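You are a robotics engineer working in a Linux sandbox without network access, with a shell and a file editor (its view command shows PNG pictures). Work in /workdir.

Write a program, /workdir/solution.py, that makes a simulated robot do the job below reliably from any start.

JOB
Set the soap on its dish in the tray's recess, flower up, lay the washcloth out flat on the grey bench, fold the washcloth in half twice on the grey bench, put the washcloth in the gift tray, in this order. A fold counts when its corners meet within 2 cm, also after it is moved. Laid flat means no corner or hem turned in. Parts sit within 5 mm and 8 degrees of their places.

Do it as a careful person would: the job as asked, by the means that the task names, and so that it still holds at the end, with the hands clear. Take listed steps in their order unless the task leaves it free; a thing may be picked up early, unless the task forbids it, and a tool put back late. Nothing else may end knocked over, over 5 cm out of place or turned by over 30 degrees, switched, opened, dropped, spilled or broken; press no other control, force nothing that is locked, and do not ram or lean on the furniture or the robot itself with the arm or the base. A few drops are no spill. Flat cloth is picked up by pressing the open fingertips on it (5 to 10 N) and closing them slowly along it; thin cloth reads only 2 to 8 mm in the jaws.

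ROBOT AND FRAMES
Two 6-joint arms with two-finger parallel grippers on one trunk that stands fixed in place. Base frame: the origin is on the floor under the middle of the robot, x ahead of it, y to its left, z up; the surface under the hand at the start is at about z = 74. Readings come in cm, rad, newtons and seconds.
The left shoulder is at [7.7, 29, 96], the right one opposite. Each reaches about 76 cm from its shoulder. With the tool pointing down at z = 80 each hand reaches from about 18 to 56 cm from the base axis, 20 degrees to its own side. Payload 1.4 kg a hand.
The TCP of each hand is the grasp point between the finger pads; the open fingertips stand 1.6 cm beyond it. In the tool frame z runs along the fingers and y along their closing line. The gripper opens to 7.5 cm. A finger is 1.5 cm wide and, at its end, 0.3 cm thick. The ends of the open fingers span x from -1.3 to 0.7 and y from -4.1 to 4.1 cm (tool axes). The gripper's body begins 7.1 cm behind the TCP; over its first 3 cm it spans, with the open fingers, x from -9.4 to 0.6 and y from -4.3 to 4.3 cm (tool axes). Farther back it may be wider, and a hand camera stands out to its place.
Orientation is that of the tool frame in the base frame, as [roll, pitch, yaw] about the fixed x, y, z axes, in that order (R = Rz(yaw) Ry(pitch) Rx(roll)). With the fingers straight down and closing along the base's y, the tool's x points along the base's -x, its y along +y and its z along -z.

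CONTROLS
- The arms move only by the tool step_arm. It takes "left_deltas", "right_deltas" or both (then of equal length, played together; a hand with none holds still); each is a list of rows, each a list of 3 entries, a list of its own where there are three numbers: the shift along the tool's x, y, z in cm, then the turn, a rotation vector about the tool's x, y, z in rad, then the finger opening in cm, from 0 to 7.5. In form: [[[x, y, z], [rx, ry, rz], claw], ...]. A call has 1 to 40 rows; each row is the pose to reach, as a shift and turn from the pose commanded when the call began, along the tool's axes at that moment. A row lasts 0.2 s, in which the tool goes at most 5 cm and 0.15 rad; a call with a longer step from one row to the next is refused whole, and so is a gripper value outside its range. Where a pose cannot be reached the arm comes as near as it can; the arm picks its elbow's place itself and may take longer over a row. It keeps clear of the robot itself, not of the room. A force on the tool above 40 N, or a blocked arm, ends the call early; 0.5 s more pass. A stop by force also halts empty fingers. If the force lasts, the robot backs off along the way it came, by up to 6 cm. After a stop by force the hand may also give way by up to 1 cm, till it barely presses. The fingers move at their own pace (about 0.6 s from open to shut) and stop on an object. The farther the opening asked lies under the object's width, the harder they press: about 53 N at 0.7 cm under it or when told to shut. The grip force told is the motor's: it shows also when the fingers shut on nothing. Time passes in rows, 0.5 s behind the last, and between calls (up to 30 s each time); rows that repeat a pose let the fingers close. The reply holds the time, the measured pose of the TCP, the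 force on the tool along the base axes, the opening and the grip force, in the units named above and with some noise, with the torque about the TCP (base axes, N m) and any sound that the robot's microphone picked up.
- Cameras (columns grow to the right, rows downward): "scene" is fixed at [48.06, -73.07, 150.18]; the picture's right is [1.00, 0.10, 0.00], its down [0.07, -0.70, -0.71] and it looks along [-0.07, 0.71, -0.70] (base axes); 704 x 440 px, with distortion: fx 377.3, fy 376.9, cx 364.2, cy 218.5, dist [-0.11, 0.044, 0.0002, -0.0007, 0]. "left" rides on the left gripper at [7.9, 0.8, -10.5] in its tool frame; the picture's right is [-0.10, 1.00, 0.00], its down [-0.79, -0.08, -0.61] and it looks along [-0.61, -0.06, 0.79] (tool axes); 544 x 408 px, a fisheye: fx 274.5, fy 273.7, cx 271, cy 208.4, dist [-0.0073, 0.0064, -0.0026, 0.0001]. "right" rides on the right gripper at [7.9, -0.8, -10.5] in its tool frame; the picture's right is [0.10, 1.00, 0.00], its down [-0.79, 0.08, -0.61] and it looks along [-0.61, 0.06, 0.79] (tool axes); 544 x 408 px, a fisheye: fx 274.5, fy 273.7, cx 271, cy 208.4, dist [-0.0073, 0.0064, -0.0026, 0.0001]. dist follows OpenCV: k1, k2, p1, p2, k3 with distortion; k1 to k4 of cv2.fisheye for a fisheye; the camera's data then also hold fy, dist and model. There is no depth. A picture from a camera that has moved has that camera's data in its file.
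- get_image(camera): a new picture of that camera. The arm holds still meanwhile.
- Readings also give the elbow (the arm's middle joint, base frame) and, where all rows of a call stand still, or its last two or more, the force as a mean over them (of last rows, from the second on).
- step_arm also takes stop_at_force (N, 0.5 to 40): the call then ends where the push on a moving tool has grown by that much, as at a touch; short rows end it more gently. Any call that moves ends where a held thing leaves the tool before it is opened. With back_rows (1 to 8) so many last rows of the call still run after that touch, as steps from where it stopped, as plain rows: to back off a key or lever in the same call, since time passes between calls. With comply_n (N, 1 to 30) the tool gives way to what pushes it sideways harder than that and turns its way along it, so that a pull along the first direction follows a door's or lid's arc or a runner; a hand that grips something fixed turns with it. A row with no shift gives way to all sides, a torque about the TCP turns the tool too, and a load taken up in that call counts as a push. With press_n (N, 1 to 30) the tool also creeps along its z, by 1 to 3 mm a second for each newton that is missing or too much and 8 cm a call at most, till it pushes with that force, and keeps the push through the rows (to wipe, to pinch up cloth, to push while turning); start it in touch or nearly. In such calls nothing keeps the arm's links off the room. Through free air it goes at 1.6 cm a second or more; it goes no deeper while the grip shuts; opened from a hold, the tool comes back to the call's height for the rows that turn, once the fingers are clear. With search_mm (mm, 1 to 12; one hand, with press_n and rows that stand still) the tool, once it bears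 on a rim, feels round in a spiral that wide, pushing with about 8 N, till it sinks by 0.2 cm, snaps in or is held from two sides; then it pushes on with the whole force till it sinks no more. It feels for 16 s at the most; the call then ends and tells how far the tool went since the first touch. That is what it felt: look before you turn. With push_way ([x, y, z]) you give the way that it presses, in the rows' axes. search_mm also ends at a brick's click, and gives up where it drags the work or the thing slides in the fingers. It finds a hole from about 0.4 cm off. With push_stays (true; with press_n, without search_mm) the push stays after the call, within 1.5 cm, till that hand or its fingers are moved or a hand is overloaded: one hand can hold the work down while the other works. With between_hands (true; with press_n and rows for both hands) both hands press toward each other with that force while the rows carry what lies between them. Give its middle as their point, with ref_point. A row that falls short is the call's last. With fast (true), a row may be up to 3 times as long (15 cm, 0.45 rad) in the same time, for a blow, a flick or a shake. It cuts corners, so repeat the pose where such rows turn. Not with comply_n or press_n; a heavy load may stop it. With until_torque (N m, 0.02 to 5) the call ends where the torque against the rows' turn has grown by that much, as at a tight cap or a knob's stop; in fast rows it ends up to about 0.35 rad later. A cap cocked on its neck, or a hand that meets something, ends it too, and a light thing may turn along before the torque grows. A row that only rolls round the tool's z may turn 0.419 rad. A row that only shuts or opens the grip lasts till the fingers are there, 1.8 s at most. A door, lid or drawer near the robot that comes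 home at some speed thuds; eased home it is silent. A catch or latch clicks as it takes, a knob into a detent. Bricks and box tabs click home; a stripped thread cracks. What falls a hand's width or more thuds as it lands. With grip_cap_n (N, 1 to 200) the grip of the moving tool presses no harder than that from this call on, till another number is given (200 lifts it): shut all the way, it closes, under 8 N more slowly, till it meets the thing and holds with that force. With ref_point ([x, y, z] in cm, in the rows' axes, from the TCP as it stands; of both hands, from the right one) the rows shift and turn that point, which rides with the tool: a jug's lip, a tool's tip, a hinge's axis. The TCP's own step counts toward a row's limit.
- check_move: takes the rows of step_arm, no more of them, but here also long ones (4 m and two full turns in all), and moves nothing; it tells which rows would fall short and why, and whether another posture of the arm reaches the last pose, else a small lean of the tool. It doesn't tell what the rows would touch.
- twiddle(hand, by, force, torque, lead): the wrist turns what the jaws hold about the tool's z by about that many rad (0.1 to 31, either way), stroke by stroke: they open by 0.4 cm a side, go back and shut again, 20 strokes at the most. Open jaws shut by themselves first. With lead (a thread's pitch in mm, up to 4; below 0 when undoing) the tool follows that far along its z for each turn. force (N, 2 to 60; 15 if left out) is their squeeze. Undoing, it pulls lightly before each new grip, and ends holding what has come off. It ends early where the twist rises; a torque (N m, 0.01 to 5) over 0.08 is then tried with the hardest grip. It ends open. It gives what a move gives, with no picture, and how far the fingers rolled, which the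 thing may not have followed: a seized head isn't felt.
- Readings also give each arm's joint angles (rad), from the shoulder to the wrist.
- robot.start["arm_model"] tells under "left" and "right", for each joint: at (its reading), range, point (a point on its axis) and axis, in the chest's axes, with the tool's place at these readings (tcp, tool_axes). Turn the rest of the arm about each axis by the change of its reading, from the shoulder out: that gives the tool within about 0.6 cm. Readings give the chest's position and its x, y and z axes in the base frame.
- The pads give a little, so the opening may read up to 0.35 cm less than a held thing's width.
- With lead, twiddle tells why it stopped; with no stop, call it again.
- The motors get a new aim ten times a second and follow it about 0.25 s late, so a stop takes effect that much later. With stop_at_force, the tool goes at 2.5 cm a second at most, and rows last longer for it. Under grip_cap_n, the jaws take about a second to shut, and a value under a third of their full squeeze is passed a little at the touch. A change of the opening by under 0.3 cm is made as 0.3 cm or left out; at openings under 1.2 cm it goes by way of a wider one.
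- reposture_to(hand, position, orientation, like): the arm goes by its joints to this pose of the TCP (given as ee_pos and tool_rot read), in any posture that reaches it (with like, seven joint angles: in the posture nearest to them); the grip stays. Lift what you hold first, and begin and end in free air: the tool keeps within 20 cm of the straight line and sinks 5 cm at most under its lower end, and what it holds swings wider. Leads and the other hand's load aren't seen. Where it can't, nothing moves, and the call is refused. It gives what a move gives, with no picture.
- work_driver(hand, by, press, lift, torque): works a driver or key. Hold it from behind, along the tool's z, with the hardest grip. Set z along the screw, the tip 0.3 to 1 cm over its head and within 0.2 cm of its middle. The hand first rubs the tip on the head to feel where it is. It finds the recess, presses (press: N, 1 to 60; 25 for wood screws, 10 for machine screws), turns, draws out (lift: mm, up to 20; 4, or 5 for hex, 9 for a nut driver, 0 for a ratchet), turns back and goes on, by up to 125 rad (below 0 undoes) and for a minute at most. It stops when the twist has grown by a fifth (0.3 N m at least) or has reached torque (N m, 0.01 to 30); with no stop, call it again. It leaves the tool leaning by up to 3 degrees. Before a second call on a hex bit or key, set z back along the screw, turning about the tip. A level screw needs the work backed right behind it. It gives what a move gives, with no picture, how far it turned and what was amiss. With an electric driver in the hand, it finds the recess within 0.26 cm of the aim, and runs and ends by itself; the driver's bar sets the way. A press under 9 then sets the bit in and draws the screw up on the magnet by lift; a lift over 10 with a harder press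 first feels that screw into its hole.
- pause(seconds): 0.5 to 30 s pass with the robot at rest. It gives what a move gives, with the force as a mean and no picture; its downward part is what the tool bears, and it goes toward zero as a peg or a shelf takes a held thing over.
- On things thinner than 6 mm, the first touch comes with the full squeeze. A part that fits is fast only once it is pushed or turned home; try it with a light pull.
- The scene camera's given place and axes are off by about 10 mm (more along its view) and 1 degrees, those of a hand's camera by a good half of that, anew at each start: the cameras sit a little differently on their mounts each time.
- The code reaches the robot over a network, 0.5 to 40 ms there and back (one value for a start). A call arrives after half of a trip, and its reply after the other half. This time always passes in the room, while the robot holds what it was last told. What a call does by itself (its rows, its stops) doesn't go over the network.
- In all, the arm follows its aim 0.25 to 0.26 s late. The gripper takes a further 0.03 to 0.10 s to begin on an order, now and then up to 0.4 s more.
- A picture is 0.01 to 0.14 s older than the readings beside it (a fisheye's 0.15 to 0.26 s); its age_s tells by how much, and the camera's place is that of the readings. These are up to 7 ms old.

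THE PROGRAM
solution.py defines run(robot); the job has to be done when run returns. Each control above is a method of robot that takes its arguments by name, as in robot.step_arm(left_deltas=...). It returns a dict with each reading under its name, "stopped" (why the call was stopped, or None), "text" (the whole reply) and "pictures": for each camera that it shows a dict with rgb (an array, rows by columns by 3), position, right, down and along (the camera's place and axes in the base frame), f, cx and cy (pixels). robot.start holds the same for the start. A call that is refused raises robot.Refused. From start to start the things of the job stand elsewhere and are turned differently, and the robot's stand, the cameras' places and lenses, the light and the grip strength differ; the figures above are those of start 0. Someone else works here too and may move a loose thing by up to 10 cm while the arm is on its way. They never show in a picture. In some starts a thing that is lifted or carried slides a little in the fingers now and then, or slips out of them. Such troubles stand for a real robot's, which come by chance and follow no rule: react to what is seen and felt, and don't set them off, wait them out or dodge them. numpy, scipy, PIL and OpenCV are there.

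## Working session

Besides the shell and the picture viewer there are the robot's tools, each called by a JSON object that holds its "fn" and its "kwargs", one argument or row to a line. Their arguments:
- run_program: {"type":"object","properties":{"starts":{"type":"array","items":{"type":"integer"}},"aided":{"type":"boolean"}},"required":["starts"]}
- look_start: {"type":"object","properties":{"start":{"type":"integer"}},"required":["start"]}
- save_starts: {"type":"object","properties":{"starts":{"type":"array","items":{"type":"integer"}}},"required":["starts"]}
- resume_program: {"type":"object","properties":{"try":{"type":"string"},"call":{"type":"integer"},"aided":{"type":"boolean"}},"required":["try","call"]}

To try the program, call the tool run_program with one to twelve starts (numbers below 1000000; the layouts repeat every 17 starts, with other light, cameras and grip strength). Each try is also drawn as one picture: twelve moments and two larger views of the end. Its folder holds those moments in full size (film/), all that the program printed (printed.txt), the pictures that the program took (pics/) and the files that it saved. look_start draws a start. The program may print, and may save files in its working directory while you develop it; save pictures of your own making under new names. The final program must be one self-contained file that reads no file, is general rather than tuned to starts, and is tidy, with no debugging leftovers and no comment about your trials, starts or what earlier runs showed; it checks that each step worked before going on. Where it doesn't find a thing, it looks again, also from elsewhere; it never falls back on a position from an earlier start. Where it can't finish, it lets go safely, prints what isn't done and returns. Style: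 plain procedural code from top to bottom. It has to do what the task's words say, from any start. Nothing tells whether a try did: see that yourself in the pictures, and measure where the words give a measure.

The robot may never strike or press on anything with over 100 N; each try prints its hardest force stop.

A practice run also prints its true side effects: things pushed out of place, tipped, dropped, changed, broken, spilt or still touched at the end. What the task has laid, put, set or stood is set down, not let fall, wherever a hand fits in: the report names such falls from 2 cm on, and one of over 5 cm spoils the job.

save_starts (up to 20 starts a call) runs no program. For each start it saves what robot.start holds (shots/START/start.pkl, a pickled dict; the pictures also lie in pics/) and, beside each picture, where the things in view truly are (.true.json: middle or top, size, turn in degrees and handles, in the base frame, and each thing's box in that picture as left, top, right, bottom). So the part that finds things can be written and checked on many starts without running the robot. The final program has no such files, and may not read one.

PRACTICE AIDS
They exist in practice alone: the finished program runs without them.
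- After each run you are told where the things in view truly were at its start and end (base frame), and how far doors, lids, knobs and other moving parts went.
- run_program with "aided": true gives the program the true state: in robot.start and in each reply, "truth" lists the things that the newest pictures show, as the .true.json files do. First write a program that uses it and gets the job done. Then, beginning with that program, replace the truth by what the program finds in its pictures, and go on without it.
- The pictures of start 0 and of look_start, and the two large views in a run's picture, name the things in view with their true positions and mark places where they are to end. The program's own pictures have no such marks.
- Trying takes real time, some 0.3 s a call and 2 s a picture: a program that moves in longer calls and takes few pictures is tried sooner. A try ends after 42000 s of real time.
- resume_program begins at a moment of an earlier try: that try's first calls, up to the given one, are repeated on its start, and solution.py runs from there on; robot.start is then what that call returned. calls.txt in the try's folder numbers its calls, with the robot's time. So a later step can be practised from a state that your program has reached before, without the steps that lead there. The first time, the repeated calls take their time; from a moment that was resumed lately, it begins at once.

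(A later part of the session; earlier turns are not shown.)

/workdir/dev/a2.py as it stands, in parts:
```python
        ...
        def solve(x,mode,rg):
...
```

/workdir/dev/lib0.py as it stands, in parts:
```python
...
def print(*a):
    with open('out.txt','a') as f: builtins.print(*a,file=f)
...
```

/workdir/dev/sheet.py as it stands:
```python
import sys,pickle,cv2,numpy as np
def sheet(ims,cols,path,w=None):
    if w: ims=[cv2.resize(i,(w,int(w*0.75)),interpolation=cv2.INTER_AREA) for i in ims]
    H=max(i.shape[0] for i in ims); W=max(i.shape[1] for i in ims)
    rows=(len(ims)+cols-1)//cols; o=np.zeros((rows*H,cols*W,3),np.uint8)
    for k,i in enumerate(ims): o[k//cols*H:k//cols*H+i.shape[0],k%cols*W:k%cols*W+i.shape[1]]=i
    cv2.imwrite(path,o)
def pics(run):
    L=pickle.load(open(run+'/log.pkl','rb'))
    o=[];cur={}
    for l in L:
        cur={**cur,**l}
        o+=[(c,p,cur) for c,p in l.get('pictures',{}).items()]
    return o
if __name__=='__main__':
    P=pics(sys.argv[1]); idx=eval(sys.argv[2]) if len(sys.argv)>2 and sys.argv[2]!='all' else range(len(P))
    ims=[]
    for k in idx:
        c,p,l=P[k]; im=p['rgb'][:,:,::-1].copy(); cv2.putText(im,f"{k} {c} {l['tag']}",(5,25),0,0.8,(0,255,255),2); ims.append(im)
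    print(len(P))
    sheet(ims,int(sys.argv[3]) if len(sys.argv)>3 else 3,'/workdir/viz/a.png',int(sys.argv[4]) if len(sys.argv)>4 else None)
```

View /workdir/viz/a.png

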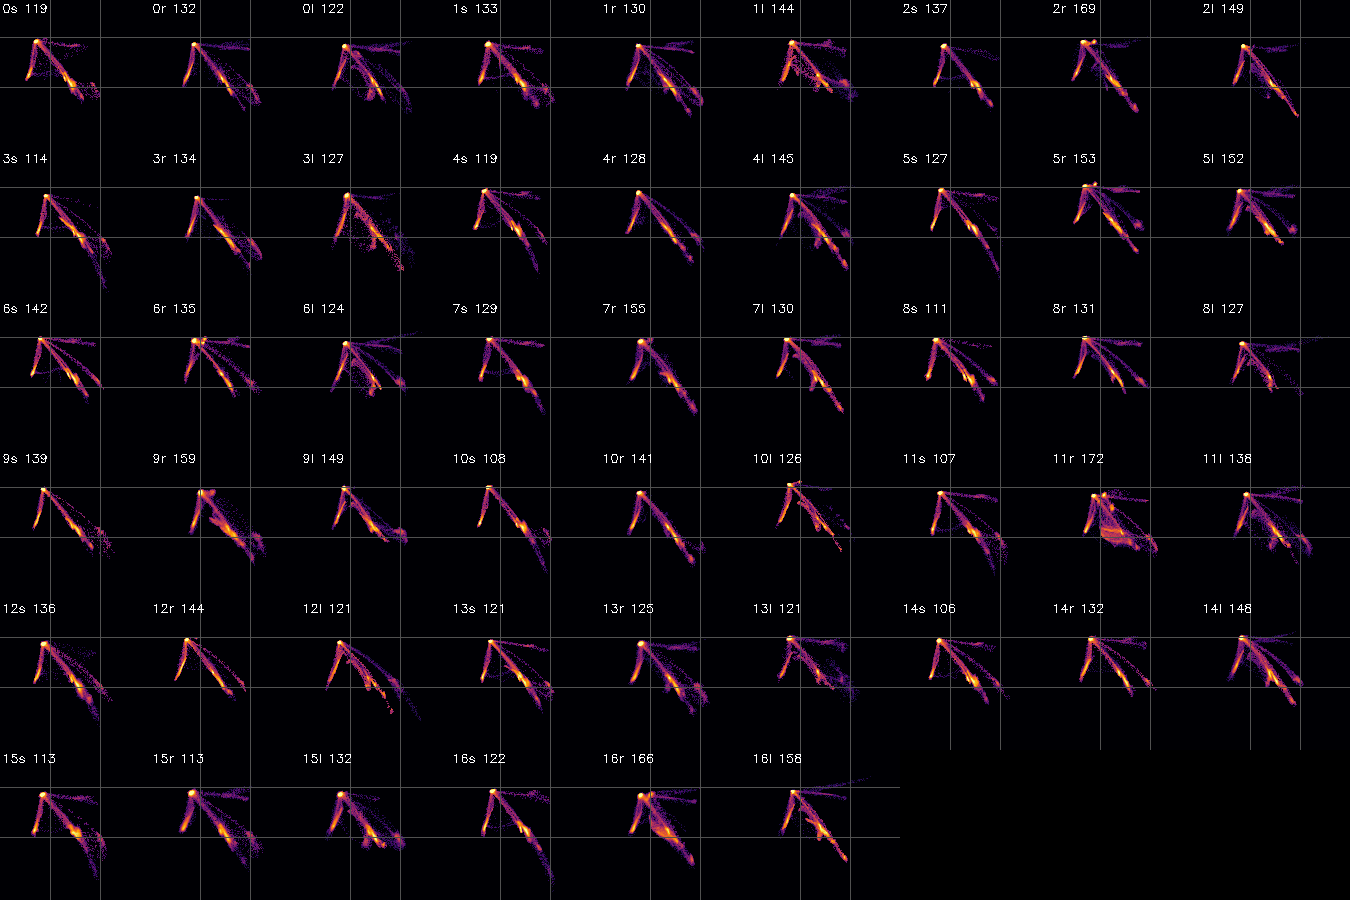

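```bash
cd /workdir; mkdir -p src; cat > src/10_head.py <<'E'
"""Packs a gift tray: dish into the recess, soap onto the dish, washcloth spread, folded twice, laid in.

Lengths are in cm, angles of poses in degrees. A pose is [x, y, z, yaw, pitch, roll, opening] of the
point between the fingertips; yaw 0 closes along the base's y, pitch leans the tips forward.
"""
import cv2
import numpy as np
from scipy.ndimage import gaussian_filter1d, map_coordinates
from scipy.optimize import least_squares
from scipy.spatial.transform import Rotation

HANDS = ("left", "right")
SIDE = {"left": 1.0, "right": -1.0}
UP = np.array([0.0, 0.0, 1.0])
OPEN = 7.5
BENCH_Z = 74.0

# The arm's links and the joint ranges that plans keep to (azimuth, shoulder, elbow, three of the wrist).
SHOULDER_OUT, UPPER_ARM, FOREARM, ELBOW_BEND = 2.0, 26.4, 25.224, 0.2402
WRIST_LINK, TOOL_ASIDE, TOOL_LENGTH = 7.4, 4.4, 16.63
JOINT_LOW = np.array([-2.0, -1.40, 0.45, -1.48, -1.40, -2.0])
JOINT_HIGH = np.array([2.0, 1.95, 2.90, 1.48, 1.40, 2.0])
FINGERTIP = np.array([0.45, 0.0, 1.6])
FINGERTIP_SPAN = 7.84

# The things' sizes; places on the tray are given along its length, from its middle.
TRAY_SIZE = np.array([29.6, 21.2, 3.4])
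BOARD_SIZE = np.array([22.0, 11.0, 0.9])
RECESS_AT, RECESS_FLOOR = -10.35, 2.9
COMPARTMENT_AT, COMPARTMENT_FLOOR, DIVIDER_AT = 4.2, 0.6, -5.8
DISH_SIZE = np.array([5.6, 8.6, 2.5])
DISH_BASE, DISH_SLATS, DISH_BAR = 1.5, 1.9, 1.1
SOAP_RADIUS, SOAP_HEIGHT = 2.5, 2.4

state = {}
arms = {}
world = {}


class GiveUp(Exception):
    """A step could not be done."""

E
cat > src/20_arm.py <<'E'

# ---------------------------------------------------------------- geometry

def spin(vector):
    return Rotation.from_rotvec(vector).as_matrix()


def spin_of(matrix):
    return Rotation.from_matrix(matrix).as_rotvec()


def yawed(degrees):
    return spin(UP * np.radians(degrees))


def heading(vector):
    return np.degrees(np.arctan2(vector[1], vector[0]))


def towards(degrees):
    return np.array([np.cos(np.radians(degrees)), np.sin(np.radians(degrees))])


def wrap(degrees, period=360.0):
    return (degrees + period / 2) % period - period / 2


def length(vector):
    return np.linalg.norm(vector, axis=-1)


def unit(vector):
    return vector / (length(vector)[..., None] + 1e-9)


def tool_axes(yaw, pitch, roll):
    lean = Rotation.from_euler("xyz", [roll, -pitch, yaw], degrees=True).as_matrix()
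    return lean @ np.diag([-1.0, 1.0, -1.0])


def tool_angles(axes):
    roll, pitch, yaw = Rotation.from_matrix(axes @ np.diag([-1.0, 1.0, -1.0])).as_euler("xyz", degrees=True)
    return np.array([yaw, -pitch, roll])


def outward(hand, place):
    """The heading from the arm's shoulder to a place."""
    return heading(np.asarray(place)[:2] - arms[hand]["base"][:2])


def forward_kinematics(hand, joints):
    azimuth, shoulder, elbow, pitch, swing, roll = (np.asarray(joints)[..., i, None] for i in range(6))
    out = np.concatenate([np.cos(azimuth), np.sin(azimuth), 0 * azimuth], -1)
    lean, forearm = np.pi - shoulder - elbow - pitch, shoulder + elbow - ELBOW_BEND
    link = np.sin(lean) * out - np.cos(lean) * UP
    hinge = np.cos(lean) * out + np.sin(lean) * UP
    wrist = (arms[hand]["base"] + WRIST_LINK * link
             + (SHOULDER_OUT + UPPER_ARM * np.sin(shoulder) + FOREARM * np.sin(forearm)) * out
             + (UPPER_ARM * np.cos(shoulder) + FOREARM * np.cos(forearm)) * UP)
    z = np.cos(swing) * link + np.sin(swing) * np.cross(UP, out)
    x = -np.cos(roll) * hinge - np.sin(roll) * np.cross(hinge, z)
    return wrist + TOOL_ASIDE * x + TOOL_LENGTH * z, np.stack([x, np.cross(z, x), z], -1)


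def inverse_kinematics(hand, place, axes):
    x, z = axes[:, 0], axes[:, 2]
    wrist = place - TOOL_ASIDE * x - TOOL_LENGTH * z - arms[hand]["base"]
    azimuth = np.arctan2(wrist[1], wrist[0])
    out = np.array([np.cos(azimuth), np.sin(azimuth), 0.0])
    lean = np.arctan2(z @ out, -z[2])
    far = wrist @ out - SHOULDER_OUT - WRIST_LINK * np.sin(lean)
    high = wrist[2] + WRIST_LINK * np.cos(lean)
    bend = np.arccos(np.clip((far ** 2 + high ** 2 - UPPER_ARM ** 2 - FOREARM ** 2) / (2 * UPPER_ARM * FOREARM), -1, 1))
    shoulder = np.arctan2(far, high) - np.arctan2(FOREARM * np.sin(bend), UPPER_ARM + FOREARM * np.cos(bend))
    hinge = np.cos(lean) * out + np.sin(lean) * UP
    return np.array([azimuth, shoulder, bend + ELBOW_BEND, np.pi - lean - shoulder - bend - ELBOW_BEND,
                     np.arcsin(z[1] * out[0] - z[0] * out[1]), np.arctan2(-x @ np.cross(hinge, z), -x @ hinge)])


def joint_error(joints, errors):
    """True less read joint angles: a constant offset and a sag under the arm's weight."""
    _, shoulder, elbow, pitch, swing, _ = np.moveaxis(np.asarray(joints), -1, 0)
    at_wrist = np.sin(shoulder + elbow + pitch) * np.cos(swing)
    at_elbow = at_wrist + 2.6 * np.sin(shoulder + elbow - ELBOW_BEND)
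    at_swing = np.cos(shoulder + elbow + pitch) * np.sin(swing)
    load = np.stack([at_elbow + 4 * np.sin(shoulder), at_elbow, at_wrist, at_swing], -1)
    none = 0 * load[..., :1]
    return errors[:6] + np.concatenate([none, load * errors[6:10], none], -1)


def read_tool(hand):
    readings = state["readings"]
    return np.array(readings[hand + "_ee_pos"]), Rotation.from_euler("xyz", readings[hand + "_tool_rot"]).as_matrix()


def read_joints(hand):
    return inverse_kinematics(hand, *read_tool(hand))


def true_tool(hand):
    """Where the fingertips are now, and the tool's axes, with the arm's errors taken out."""
    joints = read_joints(hand)
    place, axes = forward_kinematics(hand, joints + joint_error(joints, arms[hand]["errors"]))
    return place + axes @ arms[hand]["tip"], axes


def true_pose(hand):
    place, axes = true_tool(hand)
    return np.r_[place, tool_angles(axes), arms[hand]["aim"][6]]


def joints_for(hand, pose, lean=0.0):
    """The joint readings that bring the fingertips to a pose, leant outward by so many degrees."""
    along = towards(outward(hand, pose))
    axes = spin(np.radians(lean) * np.array([along[1], -along[0], 0.0])) @ tool_axes(*pose[3:6])
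    joints = inverse_kinematics(hand, pose[:3] - axes @ arms[hand]["tip"], axes)
    return joints - joint_error(joints - joint_error(joints, arms[hand]["errors"]), arms[hand]["errors"])


def reachable(hand, pose, lean=0.0, margin=0.0):
    joints = joints_for(hand, np.asarray(pose, float), lean)
    return bool(np.all(joints > JOINT_LOW + margin) and np.all(joints < JOINT_HIGH - margin))


def needed_lean(hand, pose):
    """The least outward lean with which the arm reaches a pose, or None."""
    for lean in range(0, 95, 5):
        if reachable(hand, pose, lean):
            low, high = max(lean - 5.0, 0.0), float(lean)
            while high - low > 0.2:
                middle = (low + high) / 2
                low, high = (low, middle) if reachable(hand, pose, middle) else (middle, high)
            return high
    return None


def pitched(hand, pose, most=40):
    """The pose with the least further pitch that the arm reaches it with, or None."""
    for pitch in np.arange(pose[4], most + 0.1, 2.0):
        trial = np.r_[pose[:4], pitch, pose[5:]]
        if reachable(hand, trial, margin=0.02):
            return trial
    return None


def raised(pose, height):
    return pose + np.r_[0, 0, height, 0, 0, 0, 0]


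def opened(pose, opening):
    return np.r_[pose[:6], opening]


# ---------------------------------------------------------------- motion

def begin(robot):
    state.update(robot=robot, readings=dict(robot.start), bench_tint={})
    world.clear()
    chest = np.array(robot.start["chest position"])
    for hand in HANDS:
        points = np.array(robot.start["arm_model"][hand]["point"])
        arms[hand] = {"base": np.round(chest + [points[0, 0], points[0, 1], points[1, 2]], 1),
                      "errors": np.r_[np.zeros(6), ERROR_MEAN[6:10], np.zeros(6)], "tip": FINGERTIP,
                      "aim": np.r_[np.zeros(6), robot.start[hand + "_finger_gap"]]}
        take_bearings(hand)


def take_bearings(hand):
    """Goes on from the measured pose, where the commanded one is not known."""
    arms[hand].update(sent=read_tool(hand), aim=true_pose(hand))


def aim_of(hand):
    return arms[hand]["aim"].copy()


def opening_of(hand):
    return state["readings"][hand + "_finger_gap"]


def line(start, goal, step=4.0):
    """Rows from one pose to another, at most a step apart."""
    change = goal - start
    count = int(np.ceil(max(length(change[:3]) / step, np.abs(change[3:6]).sum() / (1.7 * max(step, 2.0)), 1.0)))
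    return [start + change * (i + 1) / count for i in range(count)]


def through(start, goals, step=4.0):
    rows = []
    for goal in goals:
        rows += line(rows[-1] if rows else start, goal, step)
    return rows


def stretched(rows, start, count):
    """The same path in so many rows."""
    path = np.array([start] + list(rows))
    at = np.linspace(0, len(rows), count + 1)[1:]
    return list(np.array([np.interp(at, np.arange(len(path)), column) for column in path.T]).T)


def commands_for(paths):
    """Turns poses into the arms' own terms, with rows put in where a step would be too long."""
    count = max(len(rows) for rows in paths.values())
    joints = {}
    for hand, rows in paths.items():
        joints[hand] = [np.r_[inverse_kinematics(hand, *arms[hand]["sent"]), arms[hand]["aim"][6]]]
        for pose in stretched(rows, arms[hand]["aim"], count):
            lean = needed_lean(hand, pose)
            if lean is None:
                raise GiveUp(f"the {hand} hand does not reach {np.round(pose[:4])}")
            joints[hand].append(np.r_[joints_for(hand, pose, lean), pose[6]])
    parts = np.ones(count)
    for hand in paths:
        places, axes = forward_kinematics(hand, np.array(joints[hand])[:, :6])
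        turns = length(spin_of(axes[1:] @ axes[:-1].transpose(0, 2, 1)))
        parts = np.max([parts, np.ceil(turns / 0.13), np.ceil(length(np.diff(places, axis=0)) / 4.6)], 0)
    at = np.concatenate([i + np.arange(1, n + 1) / n for i, n in enumerate(parts)])
    commands = {}
    for hand in paths:
        rows = np.array([np.interp(at, np.arange(count + 1), column) for column in np.array(joints[hand]).T]).T
        commands[hand] = (*forward_kinematics(hand, rows[:, :6]), rows[:, 6])
    return commands


def play(paths, **options):
    """Runs rows of poses for one hand or both. Returns why the arm stopped early, or None."""
    commands = commands_for(paths)
    count = len(next(iter(commands.values()))[2])
    size = 40 if options else 20
    for first in range(0, count, size):
        deltas = {}
        for hand, (places, axes, openings) in commands.items():
            place, frame = arms[hand]["sent"]
            span = range(first, min(first + size, count))
            deltas[hand + "_deltas"] = [[((places[i] - place) @ frame).tolist(), spin_of(frame.T @ axes[i]).tolist(),
                                         float(np.clip(openings[i], 0, OPEN))] for i in span]
            arms[hand]["sent"] = places[span[-1]], axes[span[-1]]
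            arms[hand]["aim"] = opened(paths[hand][-1], openings[span[-1]])
        reply = state["robot"].step_arm(**deltas, **options)
        state["readings"].update(reply)
        if reply["stopped"]:
            for hand in paths:
                take_bearings(hand)
            return reply["stopped"]
    return None


def move(hand, *goals, step=4.0, **options):
    return play({hand: through(aim_of(hand), goals, step)}, **options)


def move_both(goals, step=4.0):
    return play({hand: line(aim_of(hand), goal, step) for hand, goal in goals.items()})


def set_opening(hand, opening, **options):
    return play({hand: [opened(aim_of(hand), opening)]}, **options)


def settle(hand, goal, within=0.15, tries=3):
    """Moves to a pose in free air and works off what the joints' friction leaves."""
    move(hand, goal, step=2.0)
    for _ in range(tries):
        miss = goal[:3] - true_tool(hand)[0]
        if length(miss) < within:
            break
        move(hand, aim_of(hand) + np.r_[0.8 * miss, 0, 0, 0, 0])


def press(hand, force, openings, **options):
    """Pushes straight down with a force while the fingers go through these openings."""
    down = (-UP @ arms[hand]["sent"][1]).tolist()
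    rows = [opened(aim_of(hand), opening) for opening in openings]
    play({hand: rows}, press_n=force, push_way=down, **options)
    take_bearings(hand)
    place, axes = arms[hand]["sent"]
    arms[hand]["sent"] = place - UP * force / 12.0, axes
    arms[hand]["aim"][2] -= force / 12.0


def lift_off(hand, height, step=1.0):
    """Rises from a touch, after which the arm's command is known again."""
    move(hand, raised(aim_of(hand), height), step=step)
    place, axes = read_tool(hand)
    arms[hand].update(sent=(place, axes), aim=true_pose(hand))


def rest_pose(hand):
    return np.array([25.0, 28.0 * SIDE[hand], 98.0, 0.0, 0.0, 0.0, arms[hand]["aim"][6]])


def travel(hand, goal, height=86.0):
    """Goes to a pose by way of a height that clears all that lies on the bench."""
    start = aim_of(hand)
    legs = [raised(start, height - start[2])] if start[2] < height - 0.5 else []
    legs += [raised(goal, height - goal[2])] if goal[2] < height - 0.5 else []
    return move(hand, *legs, goal)


def park(*hands):
    for hand in hands:
        if length(aim_of(hand)[:3] - rest_pose(hand)[:3]) > 1.0:
            travel(hand, rest_pose(hand))

E
cat > src/30_cam.py <<'E'

# ---------------------------------------------------------------- pictures

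def to_pixels(lens, points):
    """Pixels of points given in the camera's own axes."""
    k = lens["dist"]
    if lens["model"] == "fisheye":
        radius = np.hypot(points[..., 0], points[..., 1]) + 1e-9
        angle = np.arctan2(radius, points[..., 2])
        square = angle ** 2
        scale = angle * (1 + square * (k[0] + square * (k[1] + square * (k[2] + square * k[3])))) / radius
        x, y = points[..., 0] * scale, points[..., 1] * scale
    else:
        depth = np.maximum(points[..., 2], 1e-3)
        a, b = np.clip(points[..., 0] / depth, -2, 2), np.clip(points[..., 1] / depth, -2, 2)
        square = a * a + b * b
        scale = 1 + square * (k[0] + square * (k[1] + square * k[4]))
        x = a * scale + 2 * k[2] * a * b + k[3] * (square + 2 * a * a)
        y = b * scale + k[2] * (square + 2 * b * b) + 2 * k[3] * a * b
    return np.stack([lens["f"] * x + lens["cx"], lens["fy"] * y + lens["cy"]], -1)


def project(view, points):
    return to_pixels(view, (np.asarray(points) - view["eye"]) @ view["frame"])


def sight_lines(view, pixels):
    """The directions, in the base frame, that pixels look along."""
    pixels = np.asarray(pixels, np.float64)
    matrix = np.array([[view["f"], 0, view["cx"]], [0, view["fy"], view["cy"]], [0, 0, 1]])
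    undistort = cv2.fisheye.undistortPoints if view["model"] == "fisheye" else cv2.undistortPoints
    flat = undistort(pixels.reshape(-1, 1, 2), matrix, np.array(view["dist"], np.float64)).reshape(-1, 2)
    return (unit(np.c_[flat, np.ones(len(flat))]) @ view["frame"].T).reshape(pixels.shape[:-1] + (3,))


def on_level(view, pixels, z):
    lines = sight_lines(view, pixels)
    return view["eye"] + lines * ((z - view["eye"][2]) / np.minimum(lines[..., 2:], -1e-3))


def sample(image, pixels):
    return map_coordinates(image, [pixels[..., 1], pixels[..., 0]], order=1, mode="nearest")


def in_picture(view, pixels, border=3):
    height, width = view["gray"].shape
    return ((pixels[..., 0] > border) & (pixels[..., 0] < width - 1 - border)
            & (pixels[..., 1] > border) & (pixels[..., 1] < height - 1 - border))


def camera_errors(camera):
    return state.get("scene_errors", np.zeros(6)) if camera == "scene" else arms[camera]["errors"]


def camera_place(view, errors):
    """A camera's true place and axes, given the errors of its mount and of the arm that carries it."""
    eye, frame = view["mount"]
    eye, frame = eye + errors[-6:-3], spin(errors[-3:]) @ frame
    if view["camera"] == "scene":
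        return eye, frame
    place, axes = forward_kinematics(view["camera"], view["joints"] + joint_error(view["joints"], errors))
    return place + axes @ eye, axes @ frame


def make_view(camera, picture):
    """A picture with its camera's true place and its colours as tints against the bench's."""
    view = {key: picture[key] for key in ("f", "fy", "cx", "cy", "dist", "model")}
    eye = np.array(picture["position"])
    frame = spin(spin_of(np.array([picture["right"], picture["down"], picture["along"]]).T))
    view.update(camera=camera, mount=(eye, frame))
    if camera != "scene":
        place, axes = read_tool(camera)
        mount = arms[camera].setdefault("mount", ((eye - place) @ axes, axes.T @ frame))
        view.update(mount=mount, joints=read_joints(camera), opening=opening_of(camera))
    view["eye"], view["frame"] = camera_place(view, camera_errors(camera))
    rgb = picture["rgb"].astype(np.float32)
    smooth = np.log(cv2.GaussianBlur(rgb, (0, 0), 0.8) + 5)
    tint = smooth[..., :2] - smooth[..., 1:]
    gray = rgb.mean(2)
    if camera not in state["bench_tint"]:
        state["bench_tint"][camera] = bench_tint(tint, gray)
    bench = state["bench_tint"][camera]
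    red, yellow = tint[..., 0] - bench[0], tint[..., 1] - bench[1]
    view.update(rgb=rgb * np.exp([-bench[0], 0, bench[1]]).astype(np.float32), gray=gray, red=red, yellow=yellow)
    view["wood"] = (red > 0.12) & (yellow > 0.16) & (gray > 25)
    view["cloth"] = (red < 0.07) & (yellow > 0.14) & (gray > 20) & (rgb[..., 0] < 248)
    view["pink"] = (red > 0.22) & (yellow < 0.11) & (gray > 35)
    dark = (cv2.GaussianBlur(gray, (0, 0), 1.0) < 68) & (yellow < 0.14) & (red < 0.25)
    view["dark"] = cv2.dilate(dark.astype(np.uint8), np.ones((5, 5), np.uint8))
    return view


def bench_tint(tint, gray):
    """The bench is the greenest of the large grey areas."""
    grey = tint[(gray > 70) & (gray < 235) & (np.abs(tint[..., 1] - 0.04) < 0.12) & (np.abs(tint[..., 0] + 0.05) < 0.2)]
    greenest = grey[grey[:, 0] < np.percentile(grey[:, 0], 10) + 0.04]
    return np.median(greenest, 0)


def look(camera):
    return make_view(camera, state["robot"].get_image(camera=camera)["pictures"][camera])


def top_view(view, layer, grid, z):
    """A layer of a picture as it lies on a level; where the picture does not reach it is NaN."""
    pixels = project(view, np.dstack([grid, np.full(grid.shape[:2], z)])).astype(np.float32)
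    return cv2.remap(np.asarray(layer, np.float32), pixels[..., 0], pixels[..., 1], cv2.INTER_LINEAR,
                     borderValue=(np.nan,) * 3)


def make_grid(low, high, cell):
    return np.dstack(np.meshgrid(np.arange(low[0], high[0], cell), np.arange(low[1], high[1], cell), indexing="ij"))


# ---------------------------------------------------------------- boxes and their outlines

def placed(place, points):
    """Points of a thing that stands at [x, y, z of its foot, yaw], in the base frame."""
    return np.asarray(points) @ yawed(place[3]).T + place[:3]


def box_outline(size, eye, step):
    """Points on a box's outline as seen from an eye (in the box's axes), with the edges' directions."""
    half, middle = size / 2, UP * size[2] / 2
    eye = eye - middle
    points, directions = [], []
    for a in range(3):
        b, c = (a + 1) % 3, (a + 2) % 3
        for sign_b, sign_c in ((1, 1), (1, -1), (-1, 1), (-1, -1)):
            if (sign_b * eye[b] > half[b]) != (sign_c * eye[c] > half[c]):
                edge = np.zeros((max(int((size[a] - 0.6) / step), 1), 3))
                edge[:, a] = np.linspace(-1, 1, len(edge) + 2)[1:-1] * (half[a] - 0.2)
                edge[:, b], edge[:, c] = sign_b * half[b], sign_c * half[c]
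                points.append(edge + middle)
                directions.append(np.tile(np.eye(3)[a], (len(edge), 1)))
    return np.vstack(points), np.vstack(directions)


def outline_in(view, place, size, step=0.8):
    """A box's outline points, their pixels and the outward normals there."""
    points, directions = box_outline(size, (view["eye"] - place[:3]) @ yawed(place[3]), step)
    pixels = project(view, placed(place, points))
    along = unit(project(view, placed(place, points + 0.05 * directions)) - pixels)
    normals = np.c_[along[:, 1], -along[:, 0]]
    inward = project(view, placed(place, points + 0.02 * (UP * size[2] / 2 - points))) - pixels
    return points, pixels, normals * -np.sign((inward * normals).sum(1, keepdims=True))


def steepest_fall(layer, pixels, normals, reach, allowed=None):
    """Along each normal, the pixel where a layer falls most steeply, and by how much a pixel."""
    steps = np.arange(-reach - 2, reach + 2.01, 0.5)
    probes = pixels[:, None] + steps[None, :, None] * normals[:, None]
    fall = -2 * gaussian_filter1d(sample(layer, probes), 2, axis=1, order=1)
    merit = fall * (1 - 0.3 * np.abs(steps) / (reach + 2))
    if allowed is not None:
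        merit = merit * allowed(probes, normals[:, None])
    rows, best = np.arange(len(pixels)), merit.argmax(1).clip(1, len(steps) - 2)
    before, peak, after = (fall[rows, best + i] for i in (-1, 0, 1))
    shift = np.clip(0.5 * (before - after) / np.minimum(before - 2 * peak + after, -1e-6), -1, 1)
    return probes[rows, best] + 0.5 * shift[:, None] * normals, merit[rows, best]


def wood_edges(view, place, size, reach):
    """The outline points of a wooden box that are seen, with their normals and the pixels found."""
    points, pixels, normals = outline_in(view, place, size)
    wood = view["wood"].astype(np.float32)
    found, merit = steepest_fall(
        view["rgb"][..., 0] - view["rgb"][..., 2], pixels, normals, reach,
        lambda probes, out: (sample(wood, probes + 4 * out) < 0.5) & (sample(wood, probes - 2 * out) > 0.5))
    good = (merit > 4) & in_picture(view, pixels) & in_picture(view, found) & (sample(view["dark"], found) == 0)
    return points[good], normals[good], found[good]


def find_box(views, size, avoid=None):
    """Searches the bench for a wooden box: wood inside its rim and none outside. Gives its place and score."""
    cell, band = 0.5, 1.5
    grid = make_grid((5, -75), (90, 70), cell)
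    wood = sum(np.nan_to_num(top_view(view, view["wood"], grid, BENCH_Z + 0.7 * size[2]), nan=0.3) for view in views)
    wood = wood / len(views)
    if avoid is not None:
        wood[(np.abs((grid - avoid[:2]) @ yawed(avoid[3])[:2, :2]) < TRAY_SIZE[:2] / 2 + 4).all(2)] = 0
    patch = make_grid((-23, -23), (23 + cell / 2,) * 2, cell)
    best = (None, -np.inf)
    for yaw in range(-90, 90, 3):
        beyond = (np.abs(patch @ yawed(yaw)[:2, :2]) - size[:2] / 2).max(2)
        inside, outside = beyond < -0.5, (beyond > 0.8) & (beyond < 0.8 + 2 * band)
        kernel = (inside / inside.sum() - outside / outside.sum()).astype(np.float32)
        scores = cv2.filter2D(wood, -1, kernel, borderType=cv2.BORDER_CONSTANT)
        at = np.unravel_index(scores.argmax(), scores.shape)
        if scores[at] > best[1]:
            best = np.r_[grid[at], BENCH_Z, yaw], scores[at]
    return best


def refine_box(views, place, size, reaches=(12, 6, 3)):
    """Fits a wooden box's place on the bench to its outline. Gives the place and the share of it that fits."""
    def misses(change, edges):
        trial = place + np.insert(change, 2, 0)
        return np.concatenate([((project(view, placed(trial, points)) - found) * normals).sum(1)
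                               for view, (points, normals, found) in zip(views, edges)] + [0.01 * change])

    for reach in reaches:
        edges = [wood_edges(view, place, size, reach) for view in views]
        fit = least_squares(misses, np.zeros(3), args=(edges,), loss="cauchy", f_scale=max(0.7, reach / 5))
        place = place + np.insert(fit.x, 2, 0)
    whole = sum(len(outline_in(view, place, size)[0]) for view in views)
    return place, np.sum(np.abs(fit.fun[:-3]) < 1.5) / whole

E
cat > src/40_cal.py <<'E'

# ---------------------------------------------------------------- calibration

# Expected errors of an arm: six joint offsets, four sags, the camera mount's shift and turn.
ERROR_MEAN = np.r_[np.zeros(6), 0.002, -0.005, 0.017, -0.010, np.zeros(6)]
ERROR_SPREAD = np.r_[0.025, 0.012, 0.015, 0.07, 0.03, 0.05, 0.002, 0.005, 0.012, 0.008, [0.6] * 3, [0.007] * 3]
SCENE_SPREAD = np.r_[[1.2] * 3, [0.015] * 3]

# Views of a wooden box: yaw against the arm's heading, pitch, roll and the camera's distance.
SURVEY = ((0, 5, 0, 33), (75, 5, 12, 27), (30, 20, -12, 28), (0, -5, 0, 23), (-30, 20, 12, 25), (-75, 5, -12, 27))


def viewing_pose(hand, target, yaw, pitch, roll, distance):
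    """A pose from which the hand's camera has a target in the part of its picture clear of the fingers."""
    axes = tool_axes(outward(hand, target) + yaw, pitch, roll)
    eye = target[:3] - distance * axes @ [-0.28, 0, 0.96]
    tip = eye - axes @ ([7.9, 0, -10.5] - FINGERTIP)
    tip = np.clip(tip, [24, -46, 84], [70, max(30.0, target[1]), 108])
    return np.r_[tip, outward(hand, tip) + yaw, pitch, roll, arms[hand]["aim"][6]]


def rough_wrist_offsets(hand, views, boxes):
    """The offsets of the wrist's joints that best bring the boxes' outlines onto the wood's."""
    blurred = [cv2.GaussianBlur(view["wood"].astype(np.float32), (0, 0), 4) for view in views]
    outlines = [[(placed(place, points), normals) for place, size in boxes
                 for points, _, normals in [outline_in(view, place, size, 1.5)]] for view in views]

    def score(errors):
        total = 0.0
        for view, wood, outline in zip(views, blurred, outlines):
            eye, frame = camera_place(view, errors)
            for points, normals in outline:
                pixels = to_pixels(view, (points - eye) @ frame)
                contrast = sample(wood, pixels - 7 * normals) - sample(wood, pixels + 7 * normals)
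                total += contrast @ in_picture(view, pixels)
        return total

    errors = arms[hand]["errors"].copy()
    for joint in (3, 4, 5, 3, 4, 5):
        trials = [np.r_[errors[:joint], offset, errors[joint + 1:]] for offset in np.arange(-0.16, 0.161, 0.01)]
        errors = max(trials, key=score)
    return errors


def adjust(views, boxes):
    """Fits the errors of arms and cameras, and the boxes' places, to the outlines in all the views."""
    spans = {"left": slice(0, 16), "right": slice(16, 32), "scene": slice(32, 38)}
    mean = np.r_[ERROR_MEAN, ERROR_MEAN, np.zeros(6 + 3 * len(boxes))]
    spread = np.r_[ERROR_SPREAD, ERROR_SPREAD, SCENE_SPREAD, [3.0, 3.0, 5.0] * len(boxes)]
    values = np.r_[arms["left"]["errors"], arms["right"]["errors"], camera_errors("scene"), mean[38:]]

    def box_places(values):
        return [place + np.insert(values[38 + 3 * i:41 + 3 * i], 2, 0) for i, (place, _) in enumerate(boxes)]

    def view_misses(view, edges, values):
        eye, frame = camera_place(view, values[spans[view["camera"]]])
        return np.concatenate([((to_pixels(view, (placed(place, points) - eye) @ frame) - found) * normals).sum(1)
                               for place, (points, normals, found) in zip(box_places(values), edges)])

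    for reach in (20, 14, 10, 6, 4, 3):
        normal, gradient, fitting = np.diag(spread ** -2), (values - mean) / spread ** 2, []
        for view in views:
            view["eye"], view["frame"] = camera_place(view, values[spans[view["camera"]]])
            edges = [wood_edges(view, place, size, reach) for place, (_, size) in zip(box_places(values), boxes)]
            misses = view_misses(view, edges, values)
            slopes = np.zeros((len(misses), len(values)))
            for i in np.r_[np.arange(38)[spans[view["camera"]]], 38:len(values)]:
                slopes[:, i] = (view_misses(view, edges, values + 1e-4 * np.eye(len(values))[i]) - misses) / 1e-4
            weights = 0.25 / (1 + (misses / (reach / 3)) ** 2) / max(1.0, reach / 4)
            normal += slopes.T @ (weights[:, None] * slopes)
            gradient += slopes.T @ (weights * misses)
            fitting.append(np.sum(np.abs(misses) < 1.5) / max(len(misses), 20))
        values = values - np.linalg.solve(normal, gradient)
    for hand in HANDS:
        arms[hand]["errors"] = values[spans[hand]]
    state["scene_errors"] = values[spans["scene"]]
    for view in views:
        view["eye"], view["frame"] = camera_place(view, camera_errors(view["camera"]))
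    return box_places(values), np.array(fitting)


def find_fingertips(hand, views):
    """Measures the point between the fingertips in the tool's axes, from views with the fingers open."""
    stack = np.percentile([view["gray"] / np.median(view["gray"][:150]) for view in views], 70, axis=0)
    eye, frame = views[0]["mount"]
    errors = arms[hand]["errors"]
    camera = dict(views[0], eye=eye + errors[-6:-3], frame=spin(errors[-3:]) @ frame)
    arms[hand]["fingers"] = cv2.dilate((stack < 0.62).astype(np.uint8), np.ones((5, 5), np.uint8))
    tips = []
    for side in (-1, 1):
        left, top = (project(camera, FINGERTIP + [0, side * FINGERTIP_SPAN / 2, 0]) - [35, 35]).astype(int)
        patch = cv2.resize(stack[top:top + 75, left:left + 70].astype(np.float32), None, fx=4, fy=4,
                           interpolation=cv2.INTER_CUBIC)
        level = (np.percentile(patch, 2) + np.median(patch)) / 2
        _, labels, stats, _ = cv2.connectedComponentsWithStats((patch < level).astype(np.uint8))
        rows, columns = np.nonzero(labels == 1 + stats[1:, cv2.CC_STAT_AREA].argmax())
        end = rows < rows.min() + 12
        tips.append((np.array([columns[end].mean(), rows.min() + 1.0]) + 0.5) / 4 - 0.5 + [left, top])
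    first, second = sight_lines(camera, tips)
    far_first, far_second = np.linalg.lstsq(np.c_[-first, second], [0, FINGERTIP_SPAN, 0], rcond=None)[0]
    return camera["eye"] + (far_first * first + far_second * second) / 2


def survey_boxes():
    """Finds the tray and the board roughly: from the fixed camera, and failing that from the hands."""
    views = [look("scene")]
    for attempt in range(3):
        tray, tray_score = find_box(views, TRAY_SIZE)
        board, board_score = find_box(views, BOARD_SIZE, avoid=tray)
        if min(tray_score, board_score) > 0.5:
            break
        move_both({hand: np.r_[28 + 6 * attempt, 24 * SIDE[hand], 106, 0, 15, 0, OPEN] for hand in HANDS})
        views = [look(hand) for hand in HANDS]
    if tray_score < 0.35:
        raise GiveUp("the tray was not found")
    boxes = [(tray, TRAY_SIZE)] + [(board, BOARD_SIZE)] * int(board_score > 0.35)
    return [(refine_box(views, place, size)[0], size) for place, size in boxes]


def calibrate():
    """Learns how arms and cameras err by looking at the tray and the board from many postures."""
    move_both({hand: opened(rest_pose(hand), OPEN) for hand in HANDS})
    for _ in range(3):
        boxes = survey_boxes()
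        views = [look("scene")]
        middle = (boxes[0][0] + boxes[-1][0]) / 2
        for hand in HANDS:
            own = max((place for place, _ in boxes), key=lambda place: place[1] * SIDE[hand])
            poses = [viewing_pose(hand, own, *angles) for angles in SURVEY]
            poses += [np.r_[middle[0] + ahead, middle[1] + aside * SIDE[hand], z, yaw * SIDE[hand], pitch, 0, OPEN]
                      for ahead, aside, z, yaw, pitch in ((-2, 8, 86, -10, 10), (-6, -4, 92, -50, 15), (-10, 6, 103, -15, 12))]
            own_views = []
            for pose in poses:
                if needed_lean(hand, pose) is not None and not move(hand, pose, pose):
                    own_views.append(look(hand))
            park(hand)
            arms[hand]["errors"] = rough_wrist_offsets(hand, own_views, boxes)
            views += own_views
        places, fitting = adjust(views, boxes)
        if np.mean(fitting > 0.6) > 0.75:
            break
    else:
        raise GiveUp("the cameras' views of the tray do not agree")
    world.update(tray=places[0], board=places[1] if len(places) > 1 else None)
    for hand in HANDS:
        arms[hand]["tip"] = find_fingertips(hand, [view for view in views if view["camera"] == hand])
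        arms[hand]["aim"] = true_pose(hand)
    return views

E
cat > dev/t_cal.py <<'E'
import sys,pickle,glob,time; sys.path.insert(0,'dev')
exec(''.join(open(f).read() for f in sorted(glob.glob('src/[1-4]*.py'))))
from sheet import pics
np.set_printoptions(precision=2,suppress=True,linewidth=180)
class R: pass
for s in map(int,sys.argv[1:]):
    run=f'runs/005_start{s}'; st=pickle.load(open(run+'/log.pkl','rb'))[0]; r=R(); r.start=st; begin(r); P=pics(run)[3:]
    T={t['name']:t for t in st['truth']}
    def mv(c,p,l): state['readings']=l; return make_view(c,p)
    t0=time.time(); sc=mv(*P[0]); tray,a=find_box([sc],TRAY_SIZE); board,b=find_box([sc],BOARD_SIZE,tray)
    boxes=[(refine_box([sc],p,z)[0],z) for p,z in((tray,TRAY_SIZE),(board,BOARD_SIZE))]; views=[sc]
    for h in HANDS:
        V=[mv(*x) for x in P if x[0]==h and x[2]['tag']=='cal'][:9]
        arms[h]['errors']=rough_wrist_offsets(h,V,boxes); views+=V
    rough=[np.degrees(arms[h]['errors'][3:6]) for h in HANDS]
    pl,fit=adjust(views,boxes)
    print(s,'scores %.2f %.2f'%(a,b),'t %.0f'%(time.time()-t0),'fit',np.percentile(fit,[0,25,50]),[np.r_[p[:2]-T[k]['centre'][:2],wrap(p[3]-T[k]['yaw'],180)] for p,k in zip(pl,('wooden gift tray','dish board'))])
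    for h,ro in zip(HANDS,rough):
        arms[h]['tip']=find_fingertips(h,[v for v in views if v['camera']==h]); e=arms[h]['errors']
        z=[]
        for c,p,l in P:
            if c==h and l['tag']=='press': state['readings']=l; z=true_tool(h)[0]; z=np.r_[z[:2]-l[h+'_ee_pos'][:2],z[2]-74, length(forward_kinematics(h,read_joints(h))[0]-l[h+'_ee_pos'])]
        print('   ',h[0],ro.round(0),np.degrees(e[:10]).round(1),e[10:13],'tip',arms[h]['tip'],'press',z)
E
export OMP_NUM_THREADS=1; time (python3 dev/t_cal.py 0 2 3 8 > /tmp/a.txt 2>&1 & python3 dev/t_cal.py 9 12 13 15 > /tmp/b.txt 2>&1; wait); cat /tmp/a.txt /tmp/b.txt
```

```text
0 scores 0.98 0.97 t 5 fit [0.39 0.94 0.97] [array([1.21, 2.87, 2.92]), array([-2.01,  3.03,  2.69])]
    l [5. 2. 1.] [ 2.9  0.6  1.3  5.3  1.2  0.  -0.  -0.4  1.1  0.5] [ 0.88  0.16 -0.77] tip [0.66 0.26 1.38] press [-0.55  4.43  0.25  0.  ]
    r [-3.  2.  0.] [ 2.9 -0.9  0.4 -3.6  1.  -0.3  0.1  0.1  0.1  0.6] [-1.04  0.39  0.71] tip [0.56 0.01 1.07] press [-0.7   2.39  0.6   0.  ]
2 scores 0.98 1.00 t 5 fit [0.34 0.97 1.  ] [array([ 1.11, -0.25, -0.04]), array([0.74, 0.34, 0.07])]
    l [ 3. -2.  5.] [ 0.6  0.1 -0.2 -1.1 -0.2  1.5  0.  -0.2  1.   0.1] [ 0.09 -0.05 -0.16] tip [0.7  0.1  1.34] press [0.32 0.07 0.33 0.  ]
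    r [-1.  2.  2.] [ 0.1 -0.3  0.8 -3.4 -1.1 -0.8  0.1 -0.2  1.   0.2] [ 0.73 -0.09 -0.16] tip [0.73 0.03 1.03] press [0.44 0.23 0.37 0.  ]
3 scores 0.81 0.99 t 4 fit [0.45 0.96 0.99] [array([-0.14,  0.09, -0.05]), array([-0.21,  0.52, -0.19])]
    l [-3. -1. -4.] [ 0.4 -0.1  0.7  0.  -0.9 -4.1  0.1 -0.2  0.5  0.1] [ 0.27 -0.37 -0.56] tip [0.84 0.17 0.99] press [-0.24  1.22  0.47  0.  ]
    r [-3. -2. -2.] [-0.2  0.2  1.1 -0.7  0.7 -0.6 -0.  -0.2  0.1 -0. ] [ 0.37 -0.22 -0.46] tip [ 0.68 -0.08  0.95] press [-0.78 -0.6   0.42  0.  ]
8 scores 0.97 0.98 t 4 fit [0.75 0.89 0.96] [array([0.76, 1.69, 2.54]), array([-1.66,  2.33,  2.57])]
    l [ 6. -1.  1.] [ 3.2  0.4  0.9  4.6 -0.6 -1.2 -0.1 -0.3  1.6  0.6] [-0.03 -0.22 -0.02] tip [ 0.91 -0.15  1.36] press [0.36 3.77 1.2  0.  ]
    r [2. 3. 3.] [ 2.   0.7  0.7 -1.4  0.8  1.9 -0.  -0.4 -0.2  0.4] [ 1.28 -0.47 -1.28] tip [ 0.99 -0.11  0.8 ] press [-1.01  0.67  0.38  0.  ]
9 scores 1.00 0.97 t 5 fit [0.76 0.88 0.98] [array([-0.53, -0.22,  0.18]), array([-0.48,  0.37,  0.19])]
    l [ 0. -1.  1.] [ 0.7  0.1  0.5  1.5 -0.1  0.6  0.  -0.2  1.3  0.3] [-0.26 -0.    0.16] tip [ 0.51 -0.01  1.28] press [-0.41  1.22  0.36  0.  ]
    r [ 1. -3. -2.] [-0.7  0.3  0.1  1.2  0.1 -1.3  0.  -0.3  0.9  0.2] [ 1.06 -0.53 -0.56] tip [0.95 0.12 1.35] press [-0.86 -0.97  0.36  0.  ]
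12 scores 0.87 0.94 t 4 fit [0.62 0.9  0.96] [array([ 0.2 , -1.78, -1.54]), array([ 2.32, -1.16, -1.42])]
    l [-1. -2.  1.] [-0.7 -0.9 -0.9 -4.5 -1.7  1.1  0.1  0.2  0.9 -0.2] [ 0.45 -0.32  0.09] tip [ 0.69 -0.1   1.14] press [ 0.46 -1.99  0.66  0.  ]
    r [1. 3. 3.] [-1.1  0.1  0.6  0.1 -1.5  1.5 -0.  -0.4  0.2  0.3] [-0.02  0.35 -0.54] tip [ 0.74 -0.14  1.54] press [ 0.55 -1.57  0.19  0.  ]
13 scores 0.82 1.00 t 4 fit [0.   0.82 0.94] [array([ 24.36, 104.31,  -1.48]), array([-0.85,  0.08,  1.88])]
    l [ 2. -4.  3.] [ 2.4  0.2  0.8  2.2 -2.5  5.2 -0.1 -0.   0.9 -0.1] [-0.02 -0.14  0.38] tip [ 0.86 -0.06  1.33] press [-0.79  1.96  0.98  0.  ]
    r [-2. -2.  0.] [ 1.5 -0.   0.6 -2.8 -0.9 -0.8  0.  -0.2  0.7 -0.2] [ 1.03 -0.83 -0.03] tip [ 1.06 -1.25  1.73] press [ 0.39 -0.57 -0.36  0.  ]
15 scores 0.99 1.00 t 6 fit [0.55 0.81 0.88] [array([-0.35,  0.5 ,  1.46]), array([-1.54,  0.76,  1.12])]
    l [ 5. -1.  0.] [ 1.7  0.1  1.1  2.1 -1.6 -1.9  0.1 -0.2  0.5 -0.2] [ 0.62  0.5  -0.55] tip [0.88 0.07 0.79] press [-0.77  2.48  0.75  0.  ]
    r [2. 2. 2.] [ 1.  -0.5  0.3 -0.1  0.4  1.1  0.1  0.1  0.5  0.3] [ 0.8   0.11 -1.06] tip [ 0.77 -0.11  1.11] press [-1.01 -0.33  0.61  0.  ]
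real	0m21.231s
user	0m36.293s
sys	0m1.490s
```

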